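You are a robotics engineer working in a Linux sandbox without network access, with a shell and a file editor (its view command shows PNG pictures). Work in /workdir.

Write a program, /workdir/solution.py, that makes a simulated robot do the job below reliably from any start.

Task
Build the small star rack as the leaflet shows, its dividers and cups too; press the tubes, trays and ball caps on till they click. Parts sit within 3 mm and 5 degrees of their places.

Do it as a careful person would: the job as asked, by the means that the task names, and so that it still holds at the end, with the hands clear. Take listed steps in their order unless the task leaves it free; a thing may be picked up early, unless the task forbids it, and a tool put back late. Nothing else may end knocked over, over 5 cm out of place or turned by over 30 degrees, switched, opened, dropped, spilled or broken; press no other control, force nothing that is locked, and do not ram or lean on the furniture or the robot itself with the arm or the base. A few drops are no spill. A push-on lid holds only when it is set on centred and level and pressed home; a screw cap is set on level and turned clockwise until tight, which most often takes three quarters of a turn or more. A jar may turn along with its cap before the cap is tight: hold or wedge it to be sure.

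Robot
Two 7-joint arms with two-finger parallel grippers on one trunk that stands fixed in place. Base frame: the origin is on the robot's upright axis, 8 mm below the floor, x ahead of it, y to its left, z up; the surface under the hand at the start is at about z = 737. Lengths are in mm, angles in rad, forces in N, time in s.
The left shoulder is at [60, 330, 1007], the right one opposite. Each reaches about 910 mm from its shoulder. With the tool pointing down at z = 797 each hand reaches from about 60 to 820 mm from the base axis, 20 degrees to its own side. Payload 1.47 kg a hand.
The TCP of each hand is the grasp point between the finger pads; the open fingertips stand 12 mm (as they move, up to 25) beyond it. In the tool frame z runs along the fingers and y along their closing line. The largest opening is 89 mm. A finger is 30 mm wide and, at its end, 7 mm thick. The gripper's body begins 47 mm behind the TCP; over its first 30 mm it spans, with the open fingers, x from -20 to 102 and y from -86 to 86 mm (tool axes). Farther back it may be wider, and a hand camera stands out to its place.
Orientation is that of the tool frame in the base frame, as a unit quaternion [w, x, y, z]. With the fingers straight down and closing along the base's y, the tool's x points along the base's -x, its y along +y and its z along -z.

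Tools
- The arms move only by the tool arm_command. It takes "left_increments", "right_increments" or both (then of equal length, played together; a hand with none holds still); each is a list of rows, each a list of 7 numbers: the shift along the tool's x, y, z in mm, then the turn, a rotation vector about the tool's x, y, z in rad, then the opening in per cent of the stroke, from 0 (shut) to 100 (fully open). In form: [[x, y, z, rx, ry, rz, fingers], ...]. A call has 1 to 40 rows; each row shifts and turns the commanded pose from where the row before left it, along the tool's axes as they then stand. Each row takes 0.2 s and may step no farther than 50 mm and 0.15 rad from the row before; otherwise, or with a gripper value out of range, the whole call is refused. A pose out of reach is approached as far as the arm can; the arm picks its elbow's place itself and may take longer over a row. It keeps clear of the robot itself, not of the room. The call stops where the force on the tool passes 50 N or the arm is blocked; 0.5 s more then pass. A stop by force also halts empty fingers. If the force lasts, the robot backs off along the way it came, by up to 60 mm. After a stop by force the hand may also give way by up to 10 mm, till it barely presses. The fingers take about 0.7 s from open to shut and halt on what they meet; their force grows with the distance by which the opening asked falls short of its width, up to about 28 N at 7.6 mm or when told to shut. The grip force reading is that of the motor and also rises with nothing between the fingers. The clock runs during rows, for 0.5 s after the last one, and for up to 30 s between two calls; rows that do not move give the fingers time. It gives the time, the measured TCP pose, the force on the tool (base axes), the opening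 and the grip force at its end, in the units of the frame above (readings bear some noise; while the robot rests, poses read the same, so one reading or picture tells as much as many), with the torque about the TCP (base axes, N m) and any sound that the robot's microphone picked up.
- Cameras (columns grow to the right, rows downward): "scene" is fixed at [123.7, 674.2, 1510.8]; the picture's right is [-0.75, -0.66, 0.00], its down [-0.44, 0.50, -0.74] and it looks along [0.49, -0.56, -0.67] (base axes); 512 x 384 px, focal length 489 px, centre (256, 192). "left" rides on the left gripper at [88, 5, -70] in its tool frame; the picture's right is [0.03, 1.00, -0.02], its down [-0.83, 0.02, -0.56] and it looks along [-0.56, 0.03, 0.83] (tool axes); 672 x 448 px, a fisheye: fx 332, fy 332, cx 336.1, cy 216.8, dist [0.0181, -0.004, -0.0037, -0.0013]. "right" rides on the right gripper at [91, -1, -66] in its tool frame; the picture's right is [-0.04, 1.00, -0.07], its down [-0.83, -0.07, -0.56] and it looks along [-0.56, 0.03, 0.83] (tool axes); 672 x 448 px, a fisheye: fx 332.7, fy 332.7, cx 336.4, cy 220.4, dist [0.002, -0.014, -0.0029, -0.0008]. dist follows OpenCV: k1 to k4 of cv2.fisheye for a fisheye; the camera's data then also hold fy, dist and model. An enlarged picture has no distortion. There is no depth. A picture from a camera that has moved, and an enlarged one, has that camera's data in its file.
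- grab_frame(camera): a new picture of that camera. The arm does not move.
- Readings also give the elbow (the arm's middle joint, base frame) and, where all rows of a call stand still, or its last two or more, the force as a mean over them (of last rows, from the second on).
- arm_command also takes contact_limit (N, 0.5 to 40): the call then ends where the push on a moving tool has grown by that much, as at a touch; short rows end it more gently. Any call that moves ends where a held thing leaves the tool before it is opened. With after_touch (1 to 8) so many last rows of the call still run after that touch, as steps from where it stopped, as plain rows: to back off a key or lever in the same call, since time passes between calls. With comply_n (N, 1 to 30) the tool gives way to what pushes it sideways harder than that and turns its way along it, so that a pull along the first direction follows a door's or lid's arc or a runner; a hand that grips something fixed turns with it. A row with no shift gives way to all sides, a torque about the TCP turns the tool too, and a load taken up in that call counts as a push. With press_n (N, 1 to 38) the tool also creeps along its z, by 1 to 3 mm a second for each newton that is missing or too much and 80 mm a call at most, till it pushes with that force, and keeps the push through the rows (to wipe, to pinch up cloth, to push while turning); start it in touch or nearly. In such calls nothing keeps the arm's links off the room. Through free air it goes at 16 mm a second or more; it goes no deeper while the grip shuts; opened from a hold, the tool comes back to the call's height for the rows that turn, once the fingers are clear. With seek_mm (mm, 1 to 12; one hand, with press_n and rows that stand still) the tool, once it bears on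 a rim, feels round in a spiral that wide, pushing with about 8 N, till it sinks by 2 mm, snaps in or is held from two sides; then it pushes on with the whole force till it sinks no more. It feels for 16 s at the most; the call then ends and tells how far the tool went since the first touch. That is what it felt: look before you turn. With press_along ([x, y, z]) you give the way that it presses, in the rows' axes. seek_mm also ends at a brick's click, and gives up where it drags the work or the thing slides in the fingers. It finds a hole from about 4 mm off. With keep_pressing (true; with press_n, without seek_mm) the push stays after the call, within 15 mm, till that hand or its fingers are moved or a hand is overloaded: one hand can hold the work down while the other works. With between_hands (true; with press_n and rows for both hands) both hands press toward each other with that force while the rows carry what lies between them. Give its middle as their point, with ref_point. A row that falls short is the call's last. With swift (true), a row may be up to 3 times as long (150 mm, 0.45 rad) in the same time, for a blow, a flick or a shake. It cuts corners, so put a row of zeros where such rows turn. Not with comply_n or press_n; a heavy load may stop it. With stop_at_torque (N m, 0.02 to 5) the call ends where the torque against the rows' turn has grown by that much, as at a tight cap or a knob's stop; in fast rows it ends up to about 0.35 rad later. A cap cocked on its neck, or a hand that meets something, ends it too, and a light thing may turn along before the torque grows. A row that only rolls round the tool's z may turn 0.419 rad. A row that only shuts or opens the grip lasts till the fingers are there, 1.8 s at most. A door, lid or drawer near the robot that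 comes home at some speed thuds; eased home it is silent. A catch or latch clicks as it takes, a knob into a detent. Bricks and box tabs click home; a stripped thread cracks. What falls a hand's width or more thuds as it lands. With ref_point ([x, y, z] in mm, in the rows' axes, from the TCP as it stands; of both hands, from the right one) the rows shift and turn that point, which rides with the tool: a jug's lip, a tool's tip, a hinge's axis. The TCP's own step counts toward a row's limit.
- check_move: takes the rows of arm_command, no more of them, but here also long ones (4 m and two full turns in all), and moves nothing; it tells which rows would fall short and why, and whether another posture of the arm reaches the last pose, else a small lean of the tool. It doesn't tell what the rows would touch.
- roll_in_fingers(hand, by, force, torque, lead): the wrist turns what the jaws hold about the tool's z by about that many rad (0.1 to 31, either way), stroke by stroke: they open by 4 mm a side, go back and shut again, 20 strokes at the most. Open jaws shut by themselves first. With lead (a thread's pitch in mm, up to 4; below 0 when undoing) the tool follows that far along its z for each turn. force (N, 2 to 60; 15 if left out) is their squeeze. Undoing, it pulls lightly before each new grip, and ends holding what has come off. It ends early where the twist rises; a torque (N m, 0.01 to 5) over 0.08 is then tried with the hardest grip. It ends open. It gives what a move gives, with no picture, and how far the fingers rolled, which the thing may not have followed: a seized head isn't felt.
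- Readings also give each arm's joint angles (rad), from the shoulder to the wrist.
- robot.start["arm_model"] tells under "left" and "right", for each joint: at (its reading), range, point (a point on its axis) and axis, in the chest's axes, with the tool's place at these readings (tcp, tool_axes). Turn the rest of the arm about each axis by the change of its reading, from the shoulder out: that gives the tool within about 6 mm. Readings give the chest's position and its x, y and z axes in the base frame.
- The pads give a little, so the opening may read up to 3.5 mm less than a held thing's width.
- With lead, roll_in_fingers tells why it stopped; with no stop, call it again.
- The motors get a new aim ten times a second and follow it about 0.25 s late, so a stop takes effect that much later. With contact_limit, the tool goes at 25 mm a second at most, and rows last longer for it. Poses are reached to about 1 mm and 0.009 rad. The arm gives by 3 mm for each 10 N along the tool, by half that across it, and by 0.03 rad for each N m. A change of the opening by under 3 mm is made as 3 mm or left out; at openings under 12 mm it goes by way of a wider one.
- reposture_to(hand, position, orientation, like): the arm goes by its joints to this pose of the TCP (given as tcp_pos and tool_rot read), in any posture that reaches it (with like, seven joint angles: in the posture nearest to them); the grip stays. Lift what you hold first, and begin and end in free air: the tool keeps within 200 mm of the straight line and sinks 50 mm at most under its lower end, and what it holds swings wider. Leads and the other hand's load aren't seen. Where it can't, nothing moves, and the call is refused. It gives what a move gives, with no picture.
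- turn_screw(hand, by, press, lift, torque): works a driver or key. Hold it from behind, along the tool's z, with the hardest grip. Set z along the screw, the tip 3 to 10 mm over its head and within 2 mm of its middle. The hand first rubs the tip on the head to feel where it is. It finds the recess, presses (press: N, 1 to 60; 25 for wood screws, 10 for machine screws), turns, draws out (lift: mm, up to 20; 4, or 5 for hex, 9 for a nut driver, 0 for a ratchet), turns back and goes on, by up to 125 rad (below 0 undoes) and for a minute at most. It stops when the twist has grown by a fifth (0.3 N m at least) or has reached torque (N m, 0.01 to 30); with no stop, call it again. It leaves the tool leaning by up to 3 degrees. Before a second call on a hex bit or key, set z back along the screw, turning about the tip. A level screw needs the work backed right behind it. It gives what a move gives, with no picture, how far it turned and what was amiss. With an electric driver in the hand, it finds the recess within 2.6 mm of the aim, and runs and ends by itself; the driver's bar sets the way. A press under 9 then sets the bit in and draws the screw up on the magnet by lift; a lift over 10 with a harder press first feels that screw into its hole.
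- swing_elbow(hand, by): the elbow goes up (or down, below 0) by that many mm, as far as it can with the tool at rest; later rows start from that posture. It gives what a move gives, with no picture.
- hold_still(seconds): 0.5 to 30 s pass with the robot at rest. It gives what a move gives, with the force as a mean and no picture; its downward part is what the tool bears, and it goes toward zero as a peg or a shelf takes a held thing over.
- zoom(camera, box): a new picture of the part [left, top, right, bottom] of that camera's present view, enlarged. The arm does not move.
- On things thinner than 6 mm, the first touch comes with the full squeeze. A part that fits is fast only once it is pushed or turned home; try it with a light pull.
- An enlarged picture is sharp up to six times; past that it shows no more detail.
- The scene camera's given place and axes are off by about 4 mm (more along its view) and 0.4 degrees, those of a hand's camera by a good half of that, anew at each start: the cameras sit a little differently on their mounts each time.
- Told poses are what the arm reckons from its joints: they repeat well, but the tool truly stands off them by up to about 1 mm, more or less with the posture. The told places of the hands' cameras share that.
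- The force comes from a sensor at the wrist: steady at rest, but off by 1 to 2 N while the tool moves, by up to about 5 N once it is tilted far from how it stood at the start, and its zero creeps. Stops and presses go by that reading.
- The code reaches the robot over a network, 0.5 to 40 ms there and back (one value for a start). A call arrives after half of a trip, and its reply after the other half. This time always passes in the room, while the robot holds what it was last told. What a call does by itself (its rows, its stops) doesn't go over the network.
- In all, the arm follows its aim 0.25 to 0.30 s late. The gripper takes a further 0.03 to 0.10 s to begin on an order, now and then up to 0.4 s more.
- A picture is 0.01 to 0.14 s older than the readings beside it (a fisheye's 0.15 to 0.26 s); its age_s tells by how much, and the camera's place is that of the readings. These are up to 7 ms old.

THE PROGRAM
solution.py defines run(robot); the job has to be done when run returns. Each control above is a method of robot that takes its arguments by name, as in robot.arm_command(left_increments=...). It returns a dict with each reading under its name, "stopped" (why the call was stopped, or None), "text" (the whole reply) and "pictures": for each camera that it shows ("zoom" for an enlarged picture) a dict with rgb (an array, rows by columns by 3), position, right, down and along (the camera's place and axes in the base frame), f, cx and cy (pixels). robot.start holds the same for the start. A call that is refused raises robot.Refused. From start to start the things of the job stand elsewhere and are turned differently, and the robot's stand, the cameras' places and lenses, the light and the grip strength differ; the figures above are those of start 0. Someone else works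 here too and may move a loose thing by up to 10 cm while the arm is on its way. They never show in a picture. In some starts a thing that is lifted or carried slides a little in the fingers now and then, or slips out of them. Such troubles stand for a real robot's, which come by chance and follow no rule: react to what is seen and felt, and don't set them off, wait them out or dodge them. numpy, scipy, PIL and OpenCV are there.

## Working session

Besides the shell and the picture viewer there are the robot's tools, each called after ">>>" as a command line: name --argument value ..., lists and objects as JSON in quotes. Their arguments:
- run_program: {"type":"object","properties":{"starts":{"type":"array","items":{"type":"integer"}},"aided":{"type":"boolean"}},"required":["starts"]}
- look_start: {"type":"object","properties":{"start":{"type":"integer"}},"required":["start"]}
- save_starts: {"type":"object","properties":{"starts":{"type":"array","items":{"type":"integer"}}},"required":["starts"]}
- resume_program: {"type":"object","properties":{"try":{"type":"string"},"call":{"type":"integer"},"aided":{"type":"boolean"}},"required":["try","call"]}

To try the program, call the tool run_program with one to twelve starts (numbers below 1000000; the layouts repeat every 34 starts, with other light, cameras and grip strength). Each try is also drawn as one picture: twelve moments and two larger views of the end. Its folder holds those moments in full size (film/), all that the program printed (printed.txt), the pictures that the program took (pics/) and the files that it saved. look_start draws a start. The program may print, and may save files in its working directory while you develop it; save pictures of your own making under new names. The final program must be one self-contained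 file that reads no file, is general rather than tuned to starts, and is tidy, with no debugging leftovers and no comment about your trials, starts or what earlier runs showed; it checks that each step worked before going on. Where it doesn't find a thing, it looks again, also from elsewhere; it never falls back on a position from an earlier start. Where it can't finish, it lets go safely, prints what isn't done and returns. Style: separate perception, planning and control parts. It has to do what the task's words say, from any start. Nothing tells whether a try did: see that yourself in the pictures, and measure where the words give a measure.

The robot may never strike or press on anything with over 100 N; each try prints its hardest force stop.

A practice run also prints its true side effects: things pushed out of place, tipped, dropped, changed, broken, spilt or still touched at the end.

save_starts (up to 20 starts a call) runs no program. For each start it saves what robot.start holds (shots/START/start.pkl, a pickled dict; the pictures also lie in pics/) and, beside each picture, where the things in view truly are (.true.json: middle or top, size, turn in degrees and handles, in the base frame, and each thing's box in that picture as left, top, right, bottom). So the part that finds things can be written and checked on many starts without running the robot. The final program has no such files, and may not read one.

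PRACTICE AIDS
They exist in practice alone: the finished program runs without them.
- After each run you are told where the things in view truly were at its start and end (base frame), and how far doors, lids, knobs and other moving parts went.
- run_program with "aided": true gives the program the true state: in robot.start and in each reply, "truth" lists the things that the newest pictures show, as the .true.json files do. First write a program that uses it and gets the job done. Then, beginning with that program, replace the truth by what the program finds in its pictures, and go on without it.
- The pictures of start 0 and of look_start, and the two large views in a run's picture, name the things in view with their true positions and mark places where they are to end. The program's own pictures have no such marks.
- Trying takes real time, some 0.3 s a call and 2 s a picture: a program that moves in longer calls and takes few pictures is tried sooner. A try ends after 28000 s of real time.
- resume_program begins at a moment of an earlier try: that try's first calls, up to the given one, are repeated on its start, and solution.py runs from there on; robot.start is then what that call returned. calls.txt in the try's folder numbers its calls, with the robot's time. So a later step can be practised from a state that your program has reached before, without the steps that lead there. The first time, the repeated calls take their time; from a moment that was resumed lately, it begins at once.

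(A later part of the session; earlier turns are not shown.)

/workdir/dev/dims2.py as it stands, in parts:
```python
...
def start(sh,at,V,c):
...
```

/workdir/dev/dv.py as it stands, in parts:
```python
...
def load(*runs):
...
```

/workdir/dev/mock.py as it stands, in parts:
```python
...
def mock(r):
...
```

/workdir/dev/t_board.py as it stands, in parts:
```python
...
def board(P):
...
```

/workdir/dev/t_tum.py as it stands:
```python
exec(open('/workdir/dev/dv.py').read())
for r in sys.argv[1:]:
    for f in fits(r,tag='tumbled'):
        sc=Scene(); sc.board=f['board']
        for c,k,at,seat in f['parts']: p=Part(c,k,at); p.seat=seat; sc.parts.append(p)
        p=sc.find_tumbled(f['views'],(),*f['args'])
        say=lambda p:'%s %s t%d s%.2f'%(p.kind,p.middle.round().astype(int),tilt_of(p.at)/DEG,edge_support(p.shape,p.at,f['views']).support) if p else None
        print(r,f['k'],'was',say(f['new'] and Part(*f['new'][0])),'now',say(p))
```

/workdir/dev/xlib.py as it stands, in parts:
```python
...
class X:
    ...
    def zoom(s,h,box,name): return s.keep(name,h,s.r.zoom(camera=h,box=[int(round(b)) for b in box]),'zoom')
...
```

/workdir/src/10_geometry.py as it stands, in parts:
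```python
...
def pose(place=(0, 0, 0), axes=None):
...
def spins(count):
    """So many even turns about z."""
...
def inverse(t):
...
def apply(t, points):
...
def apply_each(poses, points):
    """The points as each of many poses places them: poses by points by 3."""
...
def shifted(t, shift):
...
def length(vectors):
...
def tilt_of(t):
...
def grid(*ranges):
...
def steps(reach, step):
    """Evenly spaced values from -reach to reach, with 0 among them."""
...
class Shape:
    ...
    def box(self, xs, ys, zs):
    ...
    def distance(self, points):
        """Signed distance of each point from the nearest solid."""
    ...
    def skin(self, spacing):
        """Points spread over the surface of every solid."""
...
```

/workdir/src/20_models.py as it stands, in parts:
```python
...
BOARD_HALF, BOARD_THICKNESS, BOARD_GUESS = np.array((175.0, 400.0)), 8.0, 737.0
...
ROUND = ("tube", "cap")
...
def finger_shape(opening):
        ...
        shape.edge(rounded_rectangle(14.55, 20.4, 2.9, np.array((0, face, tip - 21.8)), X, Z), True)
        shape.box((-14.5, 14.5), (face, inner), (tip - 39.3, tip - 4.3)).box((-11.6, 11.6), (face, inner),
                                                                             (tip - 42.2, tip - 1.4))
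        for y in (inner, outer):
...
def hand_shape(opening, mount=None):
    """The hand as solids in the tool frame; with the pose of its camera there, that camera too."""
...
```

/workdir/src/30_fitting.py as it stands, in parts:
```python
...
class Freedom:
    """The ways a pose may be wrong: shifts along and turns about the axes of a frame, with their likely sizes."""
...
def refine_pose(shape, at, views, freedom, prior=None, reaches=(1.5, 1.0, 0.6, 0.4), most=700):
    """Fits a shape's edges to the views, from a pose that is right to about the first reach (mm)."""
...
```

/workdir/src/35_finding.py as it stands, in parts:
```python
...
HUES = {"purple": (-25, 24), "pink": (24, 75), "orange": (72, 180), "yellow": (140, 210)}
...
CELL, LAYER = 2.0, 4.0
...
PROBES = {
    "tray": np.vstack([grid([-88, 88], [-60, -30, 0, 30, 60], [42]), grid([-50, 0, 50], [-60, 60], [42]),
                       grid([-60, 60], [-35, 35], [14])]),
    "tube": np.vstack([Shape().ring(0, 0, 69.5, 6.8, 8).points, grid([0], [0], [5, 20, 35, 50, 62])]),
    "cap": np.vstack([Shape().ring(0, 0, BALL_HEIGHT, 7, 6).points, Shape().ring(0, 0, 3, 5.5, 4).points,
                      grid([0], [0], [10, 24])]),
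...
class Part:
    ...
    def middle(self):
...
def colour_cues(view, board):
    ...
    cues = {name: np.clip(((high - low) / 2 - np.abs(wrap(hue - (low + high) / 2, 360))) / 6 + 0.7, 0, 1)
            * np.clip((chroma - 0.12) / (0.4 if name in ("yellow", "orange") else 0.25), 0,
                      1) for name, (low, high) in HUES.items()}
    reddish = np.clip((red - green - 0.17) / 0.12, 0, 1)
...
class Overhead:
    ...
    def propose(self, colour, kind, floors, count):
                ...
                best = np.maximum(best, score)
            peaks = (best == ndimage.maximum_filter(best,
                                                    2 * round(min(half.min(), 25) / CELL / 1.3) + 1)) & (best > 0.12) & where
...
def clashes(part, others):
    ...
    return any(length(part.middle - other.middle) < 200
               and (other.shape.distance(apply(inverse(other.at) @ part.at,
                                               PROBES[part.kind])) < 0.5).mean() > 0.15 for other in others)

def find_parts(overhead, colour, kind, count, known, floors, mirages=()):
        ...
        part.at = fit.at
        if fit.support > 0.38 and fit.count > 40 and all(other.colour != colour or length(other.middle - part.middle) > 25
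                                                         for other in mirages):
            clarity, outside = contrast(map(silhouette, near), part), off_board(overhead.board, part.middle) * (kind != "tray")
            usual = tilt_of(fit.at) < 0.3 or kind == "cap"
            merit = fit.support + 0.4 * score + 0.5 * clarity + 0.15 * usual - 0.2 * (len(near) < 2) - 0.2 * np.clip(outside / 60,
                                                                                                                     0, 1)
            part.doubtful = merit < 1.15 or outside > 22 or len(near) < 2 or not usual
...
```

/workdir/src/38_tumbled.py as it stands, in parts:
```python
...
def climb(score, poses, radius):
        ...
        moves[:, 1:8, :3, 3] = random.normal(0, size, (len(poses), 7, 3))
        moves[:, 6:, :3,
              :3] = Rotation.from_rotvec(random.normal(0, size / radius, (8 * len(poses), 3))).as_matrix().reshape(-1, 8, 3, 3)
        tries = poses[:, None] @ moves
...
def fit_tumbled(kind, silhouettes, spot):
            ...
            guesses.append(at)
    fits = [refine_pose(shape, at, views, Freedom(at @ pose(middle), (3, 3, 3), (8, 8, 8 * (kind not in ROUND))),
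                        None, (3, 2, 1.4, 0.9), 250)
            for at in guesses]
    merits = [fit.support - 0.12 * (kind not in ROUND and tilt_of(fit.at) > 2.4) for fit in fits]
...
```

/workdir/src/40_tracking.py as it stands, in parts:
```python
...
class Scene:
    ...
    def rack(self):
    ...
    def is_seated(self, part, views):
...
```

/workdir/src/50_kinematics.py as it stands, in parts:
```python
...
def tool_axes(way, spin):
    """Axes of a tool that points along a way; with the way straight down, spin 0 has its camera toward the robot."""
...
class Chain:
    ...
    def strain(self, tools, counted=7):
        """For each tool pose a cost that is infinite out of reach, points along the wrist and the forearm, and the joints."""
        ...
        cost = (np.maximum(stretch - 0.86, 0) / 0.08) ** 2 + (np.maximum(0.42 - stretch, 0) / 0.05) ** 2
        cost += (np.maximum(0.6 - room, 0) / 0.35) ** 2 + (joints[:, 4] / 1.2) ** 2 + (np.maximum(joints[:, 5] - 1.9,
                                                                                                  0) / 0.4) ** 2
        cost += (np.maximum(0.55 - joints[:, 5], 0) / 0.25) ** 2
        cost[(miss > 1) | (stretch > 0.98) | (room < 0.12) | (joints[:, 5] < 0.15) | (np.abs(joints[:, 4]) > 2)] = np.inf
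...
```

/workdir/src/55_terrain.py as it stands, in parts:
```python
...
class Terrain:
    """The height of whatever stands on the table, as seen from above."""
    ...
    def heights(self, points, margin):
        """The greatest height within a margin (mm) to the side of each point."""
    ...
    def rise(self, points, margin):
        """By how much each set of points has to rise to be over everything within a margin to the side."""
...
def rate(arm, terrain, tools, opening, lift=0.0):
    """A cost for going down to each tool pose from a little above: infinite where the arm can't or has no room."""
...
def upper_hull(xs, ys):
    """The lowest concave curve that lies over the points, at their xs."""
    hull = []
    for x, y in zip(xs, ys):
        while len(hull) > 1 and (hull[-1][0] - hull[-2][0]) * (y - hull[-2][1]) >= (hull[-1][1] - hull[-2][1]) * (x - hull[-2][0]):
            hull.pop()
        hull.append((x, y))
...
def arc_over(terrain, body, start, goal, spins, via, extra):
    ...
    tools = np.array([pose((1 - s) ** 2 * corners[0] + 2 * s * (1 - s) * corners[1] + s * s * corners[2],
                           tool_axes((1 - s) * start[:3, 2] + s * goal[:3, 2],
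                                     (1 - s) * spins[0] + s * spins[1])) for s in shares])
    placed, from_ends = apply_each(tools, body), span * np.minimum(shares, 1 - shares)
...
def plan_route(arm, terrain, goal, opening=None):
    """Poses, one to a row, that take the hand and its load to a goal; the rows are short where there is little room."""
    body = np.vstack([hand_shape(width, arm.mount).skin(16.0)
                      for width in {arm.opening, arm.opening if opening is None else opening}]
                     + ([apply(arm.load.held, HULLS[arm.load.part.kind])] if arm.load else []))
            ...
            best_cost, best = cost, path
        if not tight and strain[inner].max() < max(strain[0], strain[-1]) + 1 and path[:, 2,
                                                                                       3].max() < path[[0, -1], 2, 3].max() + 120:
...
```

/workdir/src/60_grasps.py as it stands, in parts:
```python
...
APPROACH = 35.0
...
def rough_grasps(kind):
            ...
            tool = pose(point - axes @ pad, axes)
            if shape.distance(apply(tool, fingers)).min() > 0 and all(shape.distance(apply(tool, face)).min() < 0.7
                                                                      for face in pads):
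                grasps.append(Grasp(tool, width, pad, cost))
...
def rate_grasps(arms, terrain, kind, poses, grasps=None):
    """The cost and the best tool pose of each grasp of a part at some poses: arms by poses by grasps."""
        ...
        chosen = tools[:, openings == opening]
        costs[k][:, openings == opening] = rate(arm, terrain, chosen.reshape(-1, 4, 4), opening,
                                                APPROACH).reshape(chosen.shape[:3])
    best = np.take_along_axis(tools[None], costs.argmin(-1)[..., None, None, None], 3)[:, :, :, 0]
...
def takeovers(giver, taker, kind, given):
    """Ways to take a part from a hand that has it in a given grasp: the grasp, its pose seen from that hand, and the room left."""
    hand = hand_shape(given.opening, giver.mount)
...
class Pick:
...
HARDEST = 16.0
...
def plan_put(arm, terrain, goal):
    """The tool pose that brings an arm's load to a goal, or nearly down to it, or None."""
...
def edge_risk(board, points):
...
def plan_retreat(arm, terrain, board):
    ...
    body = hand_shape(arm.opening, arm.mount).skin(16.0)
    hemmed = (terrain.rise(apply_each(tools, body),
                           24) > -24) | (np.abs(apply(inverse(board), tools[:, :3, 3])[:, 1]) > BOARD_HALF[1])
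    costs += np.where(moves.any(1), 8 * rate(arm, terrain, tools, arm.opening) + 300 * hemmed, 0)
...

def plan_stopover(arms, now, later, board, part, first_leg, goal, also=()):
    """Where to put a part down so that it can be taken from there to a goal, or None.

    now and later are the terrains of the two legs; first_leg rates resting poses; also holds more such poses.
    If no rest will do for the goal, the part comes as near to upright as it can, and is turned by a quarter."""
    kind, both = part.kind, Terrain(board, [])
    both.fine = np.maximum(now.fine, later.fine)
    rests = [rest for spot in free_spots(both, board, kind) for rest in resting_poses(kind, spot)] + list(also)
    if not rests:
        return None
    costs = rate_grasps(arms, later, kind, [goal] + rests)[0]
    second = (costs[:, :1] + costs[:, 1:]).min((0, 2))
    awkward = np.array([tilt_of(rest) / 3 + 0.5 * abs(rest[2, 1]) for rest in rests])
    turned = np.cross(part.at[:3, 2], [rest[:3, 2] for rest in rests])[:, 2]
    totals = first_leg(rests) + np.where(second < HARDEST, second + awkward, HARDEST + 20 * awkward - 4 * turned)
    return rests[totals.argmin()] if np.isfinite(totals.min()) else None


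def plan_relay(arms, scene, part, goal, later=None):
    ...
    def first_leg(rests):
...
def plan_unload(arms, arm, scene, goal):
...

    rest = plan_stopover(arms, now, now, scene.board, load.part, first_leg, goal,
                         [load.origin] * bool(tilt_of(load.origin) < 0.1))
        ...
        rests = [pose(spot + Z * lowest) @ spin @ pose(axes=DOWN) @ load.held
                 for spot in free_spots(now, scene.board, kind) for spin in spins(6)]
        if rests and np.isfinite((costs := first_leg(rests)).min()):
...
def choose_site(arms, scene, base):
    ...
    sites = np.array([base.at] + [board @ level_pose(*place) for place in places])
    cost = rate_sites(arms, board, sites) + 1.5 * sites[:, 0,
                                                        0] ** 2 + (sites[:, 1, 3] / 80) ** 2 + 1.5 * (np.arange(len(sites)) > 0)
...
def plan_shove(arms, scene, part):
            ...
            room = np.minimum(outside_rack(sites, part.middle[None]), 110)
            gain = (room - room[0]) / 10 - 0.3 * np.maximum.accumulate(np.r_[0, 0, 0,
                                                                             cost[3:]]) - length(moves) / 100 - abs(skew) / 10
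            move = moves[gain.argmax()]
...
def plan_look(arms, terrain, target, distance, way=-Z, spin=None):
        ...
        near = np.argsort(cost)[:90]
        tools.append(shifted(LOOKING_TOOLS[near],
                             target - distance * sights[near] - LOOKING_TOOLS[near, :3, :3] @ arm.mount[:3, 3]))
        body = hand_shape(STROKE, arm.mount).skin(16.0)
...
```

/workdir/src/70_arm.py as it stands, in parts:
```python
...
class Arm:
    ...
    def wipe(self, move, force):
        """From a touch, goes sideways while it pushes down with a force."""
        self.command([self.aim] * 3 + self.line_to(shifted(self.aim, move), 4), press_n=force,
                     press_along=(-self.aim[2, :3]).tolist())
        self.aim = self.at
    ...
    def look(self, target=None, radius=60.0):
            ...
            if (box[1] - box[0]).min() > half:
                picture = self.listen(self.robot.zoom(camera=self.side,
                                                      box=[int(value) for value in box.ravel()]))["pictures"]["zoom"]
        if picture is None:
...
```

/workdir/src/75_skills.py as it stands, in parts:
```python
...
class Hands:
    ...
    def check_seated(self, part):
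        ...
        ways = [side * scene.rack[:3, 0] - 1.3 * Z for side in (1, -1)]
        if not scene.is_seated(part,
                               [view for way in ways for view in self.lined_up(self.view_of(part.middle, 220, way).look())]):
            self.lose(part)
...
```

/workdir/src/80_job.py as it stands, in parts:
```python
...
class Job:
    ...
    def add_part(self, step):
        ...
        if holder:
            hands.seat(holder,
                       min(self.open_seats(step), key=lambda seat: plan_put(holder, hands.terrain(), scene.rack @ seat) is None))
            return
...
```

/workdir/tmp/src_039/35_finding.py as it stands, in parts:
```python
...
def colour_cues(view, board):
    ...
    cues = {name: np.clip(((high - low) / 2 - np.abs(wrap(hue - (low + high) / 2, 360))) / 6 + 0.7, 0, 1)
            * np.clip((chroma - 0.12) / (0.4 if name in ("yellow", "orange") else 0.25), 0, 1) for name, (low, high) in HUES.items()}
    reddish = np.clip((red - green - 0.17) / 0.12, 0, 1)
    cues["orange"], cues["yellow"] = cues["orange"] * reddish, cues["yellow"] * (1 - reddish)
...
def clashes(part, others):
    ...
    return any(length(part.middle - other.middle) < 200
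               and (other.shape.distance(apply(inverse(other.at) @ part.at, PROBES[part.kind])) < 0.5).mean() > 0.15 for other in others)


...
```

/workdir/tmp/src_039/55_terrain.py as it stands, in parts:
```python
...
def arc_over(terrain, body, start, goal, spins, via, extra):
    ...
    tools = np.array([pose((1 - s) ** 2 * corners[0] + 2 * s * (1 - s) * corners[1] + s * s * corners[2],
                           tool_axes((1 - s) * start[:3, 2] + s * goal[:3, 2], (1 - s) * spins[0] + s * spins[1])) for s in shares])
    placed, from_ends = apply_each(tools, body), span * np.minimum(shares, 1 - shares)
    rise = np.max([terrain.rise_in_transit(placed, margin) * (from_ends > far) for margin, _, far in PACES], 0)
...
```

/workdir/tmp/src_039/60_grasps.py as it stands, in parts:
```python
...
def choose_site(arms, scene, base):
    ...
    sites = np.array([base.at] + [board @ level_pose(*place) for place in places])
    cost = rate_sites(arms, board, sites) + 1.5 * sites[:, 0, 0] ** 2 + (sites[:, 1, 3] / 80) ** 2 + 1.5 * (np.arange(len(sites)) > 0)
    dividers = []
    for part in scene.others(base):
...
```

```bash
cd /workdir && cat > tmp/fix.py <<'E'
import re,glob
def rs(num,start,end,new):
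    f=glob.glob('/workdir/src/%d_*'%num)[0]; s=open(f).read()
    assert s.count(start)==1,(start,s.count(start))
    i=s.index(start); j=s.index(end,i)+len(end)
    assert j-i<420,(start,j-i)
    open(f,'w').write(s[:i]+new+s[j:])
rs(20,'shape.box((-14.5, 14.5), (face, inner)','tip - 1.4))','''shape.box((-14.5, 14.5), (face, inner), (tip - 39.3, tip - 4.3))
        shape.box((-11.6, 11.6), (face, inner), (tip - 42.2, tip - 1.4))''')
rs(35,'* np.clip((chroma - 0.12)','HUES.items()}','''* np.clip((chroma - 0.12) / (0.4 if name in ("yellow", "orange") else 0.25), 0, 1)
            for name, (low, high) in HUES.items()}''')
rs(35,'peaks = (best ==','& where','''apart = round(min(half.min(), 25) / CELL / 1.3)
            peaks = (best == ndimage.maximum_filter(best, 2 * apart + 1)) & (best > 0.12) & where''')
rs(35,'and (other.shape.distance(apply(inverse(other.at)','in others)','''and (other.shape.distance(apply(inverse(other.at) @ part.at, PROBES[part.kind])) < 0.5).mean() > 0.15
               for other in others)''')
rs(35,'if fit.support > 0.38 and fit.count > 40','in mirages):','''mirage = any(other.colour == colour and length(other.middle - part.middle) < 25 for other in mirages)
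        if fit.support > 0.38 and fit.count > 40 and not mirage:''')
rs(35,'merit = fit.support + 0.4 * score','0, 1)','''merit = fit.support + 0.4 * score + 0.5 * clarity + 0.15 * usual
            merit -= 0.2 * (len(near) < 2) + 0.2 * np.clip(outside / 60, 0, 1)''')
rs(38,'moves[:, 6:, :3,','(-1, 8, 3, 3)','''turns = Rotation.from_rotvec(random.normal(0, size / radius, (8 * len(poses), 3)))
        moves[:, 6:, :3, :3] = turns.as_matrix().reshape(-1, 8, 3, 3)''')
rs(38,'fits = [refine_pose(shape, at, views, Freedom(at @ pose(middle)','for at in guesses]','''slack = (3, 3, 3), (8, 8, 8 * (kind not in ROUND))
    fits = [refine_pose(shape, at, views, Freedom(at @ pose(middle), *slack), None, (3, 2, 1.4, 0.9), 250) for at in guesses]''')
rs(50,'cost += (np.maximum(0.6 - room','/ 0.25) ** 2','''cost += (np.maximum(0.6 - room, 0) / 0.35) ** 2 + (joints[:, 4] / 1.2) ** 2
        cost += (np.maximum(joints[:, 5] - 1.9, 0) / 0.4) ** 2 + (np.maximum(0.55 - joints[:, 5], 0) / 0.25) ** 2''')
rs(55,'    hull = []\n','hull.pop()','''    def slope(a, b):
        return (b[1] - a[1]) / (b[0] - a[0])

    hull = []
    for x, y in zip(xs, ys):
        while len(hull) > 1 and slope(hull[-2], (x, y)) >= slope(hull[-2], hull[-1]):
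            hull.pop()''')
rs(55,'tool_axes((1 - s) * start[:3, 2]','for s in shares])','''tool_axes((1 - s) * start[:3, 2] + s * goal[:3, 2], (1 - s) * spins[0] + s * spins[1]))
                      for s in shares])''')
rs(55,'body = np.vstack([hand_shape(width','else opening}]','''openings = {arm.opening, arm.opening if opening is None else opening}
    body = np.vstack([hand_shape(width, arm.mount).skin(16.0) for width in openings]''')
rs(55,'if not tight and strain[inner]','+ 120:','''low = path[:, 2, 3].max() < path[[0, -1], 2, 3].max() + 120
        if low and not tight and strain[inner].max() < max(strain[0], strain[-1]) + 1:''')
rs(60,'if shape.distance(apply(tool, fingers)).min() > 0','in pads):','''clear = shape.distance(apply(tool, fingers)).min() > 0
            if clear and all(shape.distance(apply(tool, face)).min() < 0.7 for face in pads):''')
rs(60,'costs[k][:, openings == opening] = rate(','chosen.shape[:3])','''rated = rate(arm, terrain, chosen.reshape(-1, 4, 4), opening, APPROACH)
        costs[k][:, openings == opening] = rated.reshape(chosen.shape[:3])''')
rs(60,'"""Ways to take a part from a hand','room left."""','"""Ways to take a part from a hand that has it in a given grasp: the grasp, its pose from that hand, and the room left."""')
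rs(60,'hemmed = (terrain.rise(','BOARD_HALF[1])','''hemmed = terrain.rise(apply_each(tools, body), 24) > -24
    hemmed |= np.abs(apply(inverse(board), tools[:, :3, 3])[:, 1]) > BOARD_HALF[1]''')
rs(60,'rest = plan_stopover(arms, now, now','< 0.1))','''back = [load.origin] if tilt_of(load.origin) < 0.1 else []
    rest = plan_stopover(arms, now, now, scene.board, load.part, first_leg, goal, back)''')
rs(60,'cost = rate_sites(arms, board, sites) + 1.5','> 0)','''cost = rate_sites(arms, board, sites) + 1.5 * sites[:, 0, 0] ** 2 + (sites[:, 1, 3] / 80) ** 2
    cost[1:] += 1.5''')
rs(60,'gain = (room - room[0]) / 10','abs(skew) / 10','''worst = np.maximum.accumulate(np.r_[0, 0, 0, cost[3:]])
            gain = (room - room[0]) / 10 - 0.3 * worst - length(moves) / 100 - abs(skew) / 10''')
rs(60,'tools.append(shifted(LOOKING_TOOLS[near]','arm.mount[:3, 3]))','''eyes = target - distance * sights[near]
        tools.append(shifted(LOOKING_TOOLS[near], eyes - LOOKING_TOOLS[near, :3, :3] @ arm.mount[:3, 3]))''')
rs(70,'self.command([self.aim] * 3','.tolist())','''poses = [self.aim] * 3 + self.line_to(shifted(self.aim, move), 4)
        self.command(poses, press_n=force, press_along=(-self.aim[2, :3]).tolist())''')
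rs(70,'picture = self.listen(self.robot.zoom(','["zoom"]','''reply = self.robot.zoom(camera=self.side, box=[int(value) for value in box.ravel()])
                picture = self.listen(reply)["pictures"]["zoom"]''')
rs(75,'if not scene.is_seated(part,\n','.look())]):','''views = [view for way in ways for view in self.lined_up(self.view_of(part.middle, 220, way).look())]
        if not scene.is_seated(part, views):''')
rs(80,'hands.seat(holder,','is None))','''seat = min(self.open_seats(step), key=lambda seat: plan_put(holder, hands.terrain(), scene.rack @ seat) is None)
            hands.seat(holder, seat)''')
E
python tmp/fix.py && python dev/unused.py && ./mk && OMP_NUM_THREADS=1 python dev/t_tum.py 25:3 31:19 && (export OMP_NUM_THREADS=1; python dev/mock.py -d 0.1 -s 4 31:15 16:1 17:7 & python dev/mock.py -d 0.1 -s 5 17:3 17:5 17:12; wait)
```

```text
unused global run
unused local find_board score
unused local rule_out odds
unused local usual_grasps terrain
unused local usual_grasps arms
no self grip
no self enter
longest 130 over 130: 0 over 120: 75
25:3 9 was tray [542 -12 765] t0 s0.73 now tray [542 -12 765] t0 s0.74
25:3 110 was None now None
31:19 18 was divider [521 -68 755] t37 s0.59 now divider [521 -68 756] t37 s0.60
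31:15 68s DROP[-282  -86    8] <white tube is not in left hand.> Rtub DROP[-181  -24   10] <white cap is not in left hand.> Rcap Rcap Rcap DROP[-255 -141   10] <white cap is not in left hand.> Rcap OK
17:3 88s Rcap DROP[  24 -154   10] DROP[18 17 37] <purple divider is not in right hand.> H Rcap Rcap DROP[136  23  10] DROP[236 -15  10] <white cap is not in right hand.> Rcap DROP[-259  -59   10] <white cap is not in left hand.> Rcap Rcap DROP[227 -37  10] <white cap is not in right hand.> Rcap Rcap OK
16:1 67s Rcap DROP[129 -22  36] <pink tray is not in left hand.> DROP[-48 264  28] <yellow tray is not in left hand.> DROP[-313 -132    8] <blue tube is not in left hand.> Rtub DROP[-279  -60    8] <blue tube is not in left hand.> DROP[ 34 -90  10] <white cap is not in right hand.> Rcap Rcap Rcap capL12w29 OK
17:5 69s Rcap capL10 DROP[-101   82    8] <white tube is not in left hand.> Rtub DROP[-164   -1    8] <white tube is not in left hand.> Rtub DROP[255  87  36] <orange tray is not in right hand.> DROP[ -69 -186    9] <purple divider is not in left hand.> H Rcap Rcap DROP[-287 -152   19] <purple cup is not in left hand.> Rcup cupL10 OK
17:12 30s DROP[-320  -95    8] <blue tube is not in left hand.> DROP[-24 -36 130] <blue tube is not in right hand.> Rtub M G Rtub DROP[335  38   8] <blue tube is not in right hand.> Rtub <there is no room to put blue tube down.> <blue tube can't be put down as it is held.> <Stopped: blue tube can't be put down as it is held.> <Steps not done: 6 (blue tube), 7 (orange tray), 8 (purple divider), 9 (white cap), 10 (purple cup)>
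17:7 65s DROP[ 4 18 35] <purple divider is not in right hand.> DROP[207 -72  36] <yellow tray is not in right hand.> <no purple divider is to be found.> <Stopped: no purple divider is to be found.> <Steps not done: 8 (purple divider), 9 (white cap), 10 (purple cup)>
```

```bash
cd /workdir && cat dev/mock.py | cut -c1-220
```

```text
"""offline logic/planner test: true poses instead of perception, IK instead of the robot. usage: mock.py [-d droprate] [-s seed] [-v] RUN:START..."""
exec(open('/workdir/dev/dv.py').read())
import traceback,builtins
A=sys.argv[1:]; opt=lambda k,d: (A.pop(A.index(k)+1),A.remove(k))[0] if k in A else d
RATE=float(opt('-d',0)); SEED=int(opt('-s',0)); V='-v' in A; A=[a for a in A if a!='-v']; W={}
def out(s): W['out'].append(s); V and builtins.print(s)
def print(s): out('<%s>'%s.replace('Trying again: ','').replace('the ',''))
SPARE_TRIES=int(os.environ.get('SPARE',SPARE_TRIES))
class Rob:
    class Refused(Exception): pass
def _init(s,robot,side):
    m=W['S']['arms'][side=='right']; s.robot,s.side,s.chain,s.load,s.busy,s.clicks,s.failures=robot,side,Chain(W['S']['model'],side),None,False,0,[]
    s.mount,s.told_mount,s.asked,s.opening,s.stopped,s.force=m[0],m[1],STROKE,STROKE,None,np.zeros(3); s.at=s.aim=s.rest; s.joints=s.chain.solve(s.at[None])[0][0]
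def _command(s,poses,**o):
    g=np.array([gap_between(a,b) for a,b in zip([s.aim]+poses,poses)]); assert g[:,0].max()<50 and g[:,1].max()<.15,g.max(0); assert 0<=s.asked<=STROKE
    W['t']+=.2*len(poses)+.5; s.at=s.aim=poses[-1]; s.joints=s.chain.solve(s.at[None])[0][0]; s.stopped=None
    if s.asked or not s.load: s.opening=s.asked
    if s.load and len(poses)>8 and not o and W['r'].random()<RATE: s.opening=0; s.at=s.aim=poses[W['r'].integers(len(poses))]; s.joints=s.chain.solve(s.at[None])[0][0]; p=s.load.part; e=Slipped(s); drop(p,e.where); raise
    return True
def drop(p,where):
    sc=W['job'].scene; r=W['r']; t=Terrain(sc.board,sc.parts); rests=[x for x,_ in RESTS[p.kind]]+([pose(Z*45.5,turn(X*math.pi))] if p.kind=='cup' else [])
    for k in range(3000):
        xy=where[:2]+r.normal(0,25+k/10,2); fl=[h for h,c in sc.floors(xy,p.kind!='tray') if c]
        if not fl: continue
        at=level_pose(*xy,max(fl),r.random()*7)@rests[r.integers(len(rests)>1,len(rests))]
        if p.kind=='divider' and .6<t.rise(apply(at,SKINS[p.kind]),1)<34:
            from scipy.optimize import linprog
            c=apply(at,(0,0,17)); q=apply(at,SKINS[p.kind]); q=q[q[:,2]<c[2]-1]; a,b,z=linprog([0,0,1],-np.c_[(q-c)[:,:2],np.ones(len(q))],-t.heights(q,1),bounds=[(-.7,.7)]*2+[(None,None)]).x
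            at=pose((c[0],c[1],z+1.6),swing(Z,(-a,-b,1)))@shifted(at,-c); at=shifted(at,Z*t.rise(apply(at,SKINS[p.kind]),1))
            if np.hypot(a,b)>.69 or apply(at,(0,0,17))[2]>z+3.5: continue
        if t.rise(apply(at,HULLS[p.kind]),1)<.6 and on_bare_table(apply(inverse(sc.board),at[:3,3])): W['lost'].append(Part(p.colour,p.kind,at)); out('DROP%s'%apply(inverse(sc.rack if sc.built else sc.board),W['lost'][-1
def _feel(s,goal,force,step=5.):
    if force==2.5: goal=shifted(goal,Z*4)
    s.command(s.line_to(goal,step),contact_limit=force); s.stopped='touch' if step==2. else None; return 1.*(step==2. or force==2.5)
def _bear(s,*a): s.clicks+=1
class FV:
    def __init__(s,a): s.tool=a.at; s.eye=(a.at@a.mount)[:3,3]; s.hand=Shape()
    def mask(s,p): return s
def _can(s,poses): return s.chain.solve(np.array(poses))[1].max()<3
Arm.__init__,Arm.command,Arm.feel,Arm.bear_down,Arm.look,Arm.can_follow=_init,_command,_feel,_bear,lambda s,*a:FV(s),_can
def _find(s,*a): s.parts+=W['lost']; W['lost']=[]
def _refit(s,p,v): p.examined=True; return True
Scene.find,Scene.refit,Scene.forget_moved,Scene.fit_rack,Scene.fit_seated,Scene.sightings,Scene.rule_out=_find,_refit,lambda *a:0,lambda *a:True,lambda s,p,v:Fit(p.at,1),lambda *a:[],lambda *a:0
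register=lambda *a:True; fit_held=lambda load,views:Fit(views[0].tool@load.held,1)
_grip=Hands.grip
def _g(s,pick,part,origin):
    f=pick.grasp.fits; pick.grasp.fits=lambda o:True; _grip(s,pick,part,origin); pick.grasp.fits=f; pick.arm.opening=pick.grasp.width
    if pick.cost>9 or V: out('%s%s%.0f%s'%(part.kind[:3],pick.arm.side[0].upper(),pick.cost,'' if pick.grasp in GRASPS[part.kind] else 'w%d'%pick.grasp.width))
Hands.grip=_g
def _survey(s):
    s.scene.board=W['S']['board']; s.scene.parts+=[Part(*p[:3]) for p in W['S']['parts']]
    for p in s.scene.parts: p.at=s.scene.come_to_rest(p.kind,p.at)
Hands.survey=_survey
_relay=Job.relay; Job.relay=lambda s,p,*a:(out('R'+p.kind[:3]),_relay(s,p,*a))[1]
Hands.study=lambda s,*a:None
_mr=Job.make_room
def _mroom(s,p):
    out('M')
    try: _mr(s,p)
    finally:
        if p not in s.scene.parts: W['lost'].append(p)
Job.make_room=_mroom
_dg=Hands.drag; Hands.drag=lambda s,*a:(out('G'),_dg(s,*a))[1]
_sh=Hands.shove_rack; Hands.shove_rack=lambda s,*a:(r:=_sh(s,*a),out('V' if r else 'v'))[0]
_ho=Hands.hand_over; Hands.hand_over=lambda s,*a:(out('H'),_ho(s,*a))[1]
def mock(r):
    W.update(S=list(pickle.load(open(rundir(r)+'/fits.pkl','rb'))['states'].values())[0],out=[],t=0,lost=[],r=np.random.default_rng([SEED,int(r.split(':')[1])])); t0=time.time()
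    j0=Job.__init__; Job.__init__=lambda s,rb:(j0(s,rb),W.update(job=s))[0]
    try: run(Rob())
    except Exception: out(' | '.join(l.strip() for l in traceback.format_exc().splitlines()[-5:]))
    Job.__init__=j0; o=W['out']; o=[x for k,x in enumerate(o) if x not in o[max(k-2,0):k] or x[0]!='<']
    builtins.print(r,'%.0fs'%(time.time()-t0),' '.join(o).replace('<The rack is built.>','OK')[:int(os.environ.get('L',420))],flush=True)
if __name__=='__main__':
    for r in A: mock(r)
```

```bash
cd /workdir && export OMP_NUM_THREADS=1; (python dev/mock.py -v -d 0.1 -s 4 17:7 | uniq | tr '\n' ' ' | cut -c1-900 > tmp/m1.txt & python dev/mock.py -v -d 0.1 -s 5 17:12 | uniq | tr '\n' ' ' | cut -c1-900 > tmp/m2.txt; wait); cat tmp/m1.txt; echo; cat tmp/m2.txt
```

```text
traR0 divR1 DROP[ 4 18 35] <purple divider is not in right hand.> divR2w29 <purple divider is not in right hand.> divR1 divR0 tubL0 tubR0 traR1 DROP[207 -72  36] <yellow tray is not in right hand.> traR1 divR1 tubR0 traR0 <no purple divider is to be found.> <Stopped: no purple divider is to be found.> <Steps not done: 8 (purple divider), 9 (white cap), 10 (purple cup)> 17:7 66s traR0 divR1 DROP[ 4 18 35] <purple divider is not in right hand.> divR2w29 divR1 divR0 tubL0 tubR0 tubR0 tubR0 traR1 DROP[207 -72  36] <yellow tray is not in right hand.> traR1 divR1 tubR0 tubR0 tubR0 tubR0 traR0 <no purple divider is to be found.> <Stopped: no purple divider is to be found.> <Steps not done: 8 (purple divider), 9 (white cap), 10 (purple cup)> 

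traL0 divL1 tubL0 tubR0 tubL1 traR0 divR0 tubL0 DROP[-320  -95    8] <blue tube is not in left hand.> tubR0 DROP[-24 -36 130] <blue tube is not in right hand.> Rtub M G Rtub tubR2 tubR3 DROP[335  38   8] <blue tube is not in right hand.> tubR0 tubR3 Rtub tubL4w16 <there is no room to put blue tube down.> <blue tube can't be put down as it is held.> <there is no room to put blue tube down.> <blue tube can't be put down as it is held.> <there is no room to put blue tube down.> <blue tube can't be put down as it is held.> <there is no room to put blue tube down.> <blue tube can't be put down as it is held.> <there is no room to put blue tube down.> <Stopped: blue tube can't be put down as it is held.> <Steps not done: 6 (blue tube), 7 (orange tray), 8 (purple divider), 9 (white cap), 10 (purple cup)> 17:12 31s traL0 divL1 divL1 tubL0 tubR0 tubR0 tubL1 traR0 divR0 tubL0 tubL0 DROP[-320  -95 
```

```bash
cd /workdir && export OMP_NUM_THREADS=1; sed -i 's/    if s.asked or not s.load: s.opening=s.asked/    if not s.load: s.opening=s.asked/' dev/mock.py; cat > tmp/t2.py <<'E'
import sys; sys.argv=['x','-d','0.1','-s','5']; __name__='m'
exec(open('/workdir/dev/mock.py').read())
_pu=plan_unload
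def plan_unload(arms,arm,scene,goal):
    r=_pu(arms,arm,scene,goal)
    now=Terrain(scene.board,scene.parts); P=builtins.print
    P('unload',r is not None,'board',scene.board[:3,3].round(),'rack',scene.rack[:3,3].round(),'spots',np.round(free_spots(now,scene.board,'tube'))[:,:2].tolist(),'tool',arm.at[:3,3].round(),arm.at[:3,:3].round(2),'held',arm.load.held.round(2))
    P([(str(p),p.middle.round()[:2].tolist()) for p in scene.loose]); sys.exit()
mock('17:12')
E
python tmp/t2.py
```

```text
unload False board [485.   6. 740.] rack [515.   6. 740.] spots [[523.0, -222.0], [608.0, -221.0], [561.0, -281.0], [524.0, -340.0], [599.0, -340.0], [561.0, -162.0], [495.0, -133.0]] tool [423. 380. 848.] [[ 0.09  1.   -0.  ]
 [ 1.   -0.09 -0.  ]
 [ 0.    0.   -1.  ]] held [[ 0.   -0.   -1.    1.  ]
 [-0.    1.    0.   -0.  ]
 [ 1.   -0.    0.   18.95]
 [ 0.    0.    0.    1.  ]]
[('orange tray', [575.0, 284.0]), ('purple cup', [365.0, 295.0]), ('purple cup', [352.0, -363.0]), ('purple divider', [361.0, 62.0]), ('white cap', [330.0, -263.0]), ('white cap', [477.0, 221.0]), ('white cap', [378.0, 200.0]), ('white cap', [296.0, -169.0])]
```

```bash
cd /workdir && export OMP_NUM_THREADS=1; python - <<'E'
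import sys,re; sys.path.insert(0,'dev'); from ed import *
put(60,'free_spots','''def free_spots(terrain, board, kind):
    """Spots on the bare board, well apart, in batches; roomy ones between the two arms come first."""
    radius = FOOTPRINT[kind]
    spots = apply(board, grid(*[steps(half - radius - 8, 10) for half in BOARD_HALF], [0]))
    spots = spots[terrain.heights(spots, radius + 4) < terrain.top + 1]
    cost = length(spots[:, :2] - (400, 0)) + 2 * (kind in ROUND) * edge_risk(board, spots)
    for margin, height, penalty in ((12, 1, 900), (32, 1, 90), (56, 20, 90), (96, 100, 90)):
        cost += penalty * (terrain.heights(spots, radius + margin) > terrain.top + height)
    chosen = []
    for spot in spots[np.argsort(cost)]:
        if not chosen or length(spot - chosen).min() > 70:
            chosen.append(spot)
    return [chosen[first:first + 7] for first in range(0, min(len(chosen), 28), 7)]
''')
put(60,'plan_stopover','''def plan_stopover(arms, now, later, board, part, first_leg, goal, also=()):
    """Where to put a part down so that it can be taken from there to a goal, or None.

    now and later are the terrains of the two legs; first_leg rates resting poses; also holds more such poses.
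    If no rest will do for the goal, the part comes as near to upright as it can, and is turned by a quarter."""
    kind, both = part.kind, Terrain(board, [])
    both.fine = np.maximum(now.fine, later.fine)
    for spots in free_spots(both, board, kind) or [[]] * len(also):
        rests = [rest for spot in spots for rest in resting_poses(kind, spot)] + list(also)
        costs = rate_grasps(arms, later, kind, [goal] + rests)[0]
        second = (costs[:, :1] + costs[:, 1:]).min((0, 2))
        awkward = np.array([tilt_of(rest) / 3 + 0.5 * abs(rest[2, 1]) for rest in rests])
        turned = np.cross(part.at[:3, 2], [rest[:3, 2] for rest in rests])[:, 2]
        totals = first_leg(rests) + np.where(second < HARDEST, second + awkward, HARDEST + 20 * awkward - 4 * turned)
        if np.isfinite(totals.min()):
            return rests[totals.argmin()]
    return None
''')
sub(60,'''                 for spot in free_spots(now, scene.board, kind) for spin in spins(6)]''','''                 for spot in itertools.chain(*free_spots(now, scene.board, kind)) for spin in spins(6)]''')
E
grep -n free_spots src/*.py dev/tap.py | cut -c1-120; ./mk; (python dev/mock.py -d 0.1 -s 4 17:7 16:0 17:8 & python dev/mock.py -d 0.1 -s 5 17:12 16:2 17:10; wait)
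```

```text
src/60_grasps.py:266:def free_spots(terrain, board, kind):
src/60_grasps.py:298:    for spots in free_spots(both, board, kind) or [[]] * len(also):
src/60_grasps.py:341:                 for spot in itertools.chain(*free_spots(now, scene.board, kind)) for spin in spins
17:7 77s DROP[ 4 18 35] <purple divider is not in right hand.> H DROP[190 -74  36] <yellow tray is not in right hand.> DROP[197 -88  36] <yellow tray is not in left hand.> DROP[-99 145  10] <white cap is not in right hand.> DROP[129 -74  10] <white cap is not in left hand.> Rcap Rcap DROP[-154  -32   10] <white cap is not in right hand.> Rcap DROP[-134  -34   20] <purple cup is not in right hand.> Rcup DROP[-284  178   19] <p
17:12 82s DROP[-320  -95    8] <blue tube is not in left hand.> DROP[-24 -36 130] <blue tube is not in right hand.> Rtub M G Rtub DROP[335  38   8] <blue tube is not in right hand.> Rtub DROP[-308   66   36] <orange tray is not in left hand.> DROP[-219  -76   10] <white cap is not in left hand.> DROP[ 167 -198   10] <white cap is not in right hand.> DROP[317   9  10] DROP[-194  -19   10] <white cap is not in left hand.> DROP[-
16:0 45s DROP[-32 131  30] <purple divider is not in left hand.> H DROP[-123   54   10] <white cap is not in right hand.> <right arm has no way to where it should go.> Rcap OK
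16:2 54s Rcap DROP[ -35 -122   17] <purple divider is not in left hand.> DROP[   0 -131   27] <purple divider is not in right hand.> H DROP[ 44 -45 256] <purple divider is not in right hand.> H DROP[  68 -197   10] <white cap is not in right hand.> OK
17:10 60s DROP[78 10 36] <pink tray is not in right hand.> DROP[269  71   8] <blue tube is not in left hand.> Rtub DROP[169 -62  10] <white cap is not in left hand.> Rcap Rcap DROP[-321   98   10] <white cap is not in right hand.> Rcap DROP[ 238 -137   10] <white cap is not in left hand.> OK
17:8 79s DROP[-245  -99    8] <white tube is not in left hand.> DROP[-218 -118    8] <white tube is not in right hand.> Rtub tubR9w70 DROP[ 208 -175    8] <white tube is not in right hand.> Rtub M <white tube is hard to get at.> Rtub Rtub M Rcup DROP[ 16   8 140] <purple divider is not in left hand.> H DROP[65 84  8] <blue tube is not in right hand.> Rtub <right arm has no way to where it should go.> Rtub Rtub Rtub M v G <no 
```

```bash
cd /workdir && export OMP_NUM_THREADS=1 L=3000; for s in 11 12 13; do ./mock -d 0.1 -s $s | sed "s/^/$s /"; done > tmp/mock_a.txt 2>&1; grep -c ' OK$' tmp/mock_a.txt; grep -o DROP tmp/mock_a.txt | wc -l; grep -v ' OK$' tmp/mock_a.txt | sed 's/<Steps not.*//' | awk '{print $1,$2,substr($0,length($0)-400)}'
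```

```text
Still running in the background as job /tmp/bash_jobs.1000/fe3ff28799b6 (pid 13982).
```

```bash
cat /tmp/bash_jobs.1000/fe3ff28799b6/stdout; cd /workdir; grep -o '<[^>]*>' tmp/mock_a.txt | grep -v "is not in\|Steps" | sort | uniq -c | sort -rn
```

```text
45
271
      1 <right arm has no way to where it should go.>
      1 <left arm has no way to where it should go.>
      1 <blue tube is hard to get at.>
```

```bash
cd /workdir && export OMP_NUM_THREADS=1 L=3000; python dev/mock.py -d 0.1 -s 4 17:8 | cut -c290-1200
```

```text
 left hand.> H DROP[65 84  8] <blue tube is not in right hand.> Rtub <right arm has no way to where it should go.> Rtub Rtub Rtub M v G <no hand can get at blue tube.> Rtub M v G <no hand can get at blue tube.> Rtub M v G <no hand can get at blue tube.> Rtub M v G <no hand can get at blue tube.> Rtub M v G <no hand can get at blue tube.> Rtub M v G <no hand can get at blue tube.> Rtub M v G <no hand can get at blue tube.> Rtub M v G <no hand can get at blue tube.> Rtub M v G <Stopped: no hand can get at blue tube.> <Steps not done: 6 (blue tube), 7 (orange tray), 8 (purple divider), 9 (white cap), 10 (purple cup)>
```

```bash
cd /workdir && ./mk && rm -rf tmp/src_040 && cp -r src tmp/src_040; df -h /workdir | tail -1
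```

```text
/dev/vda        252G  9.2G   72G  12% /
```

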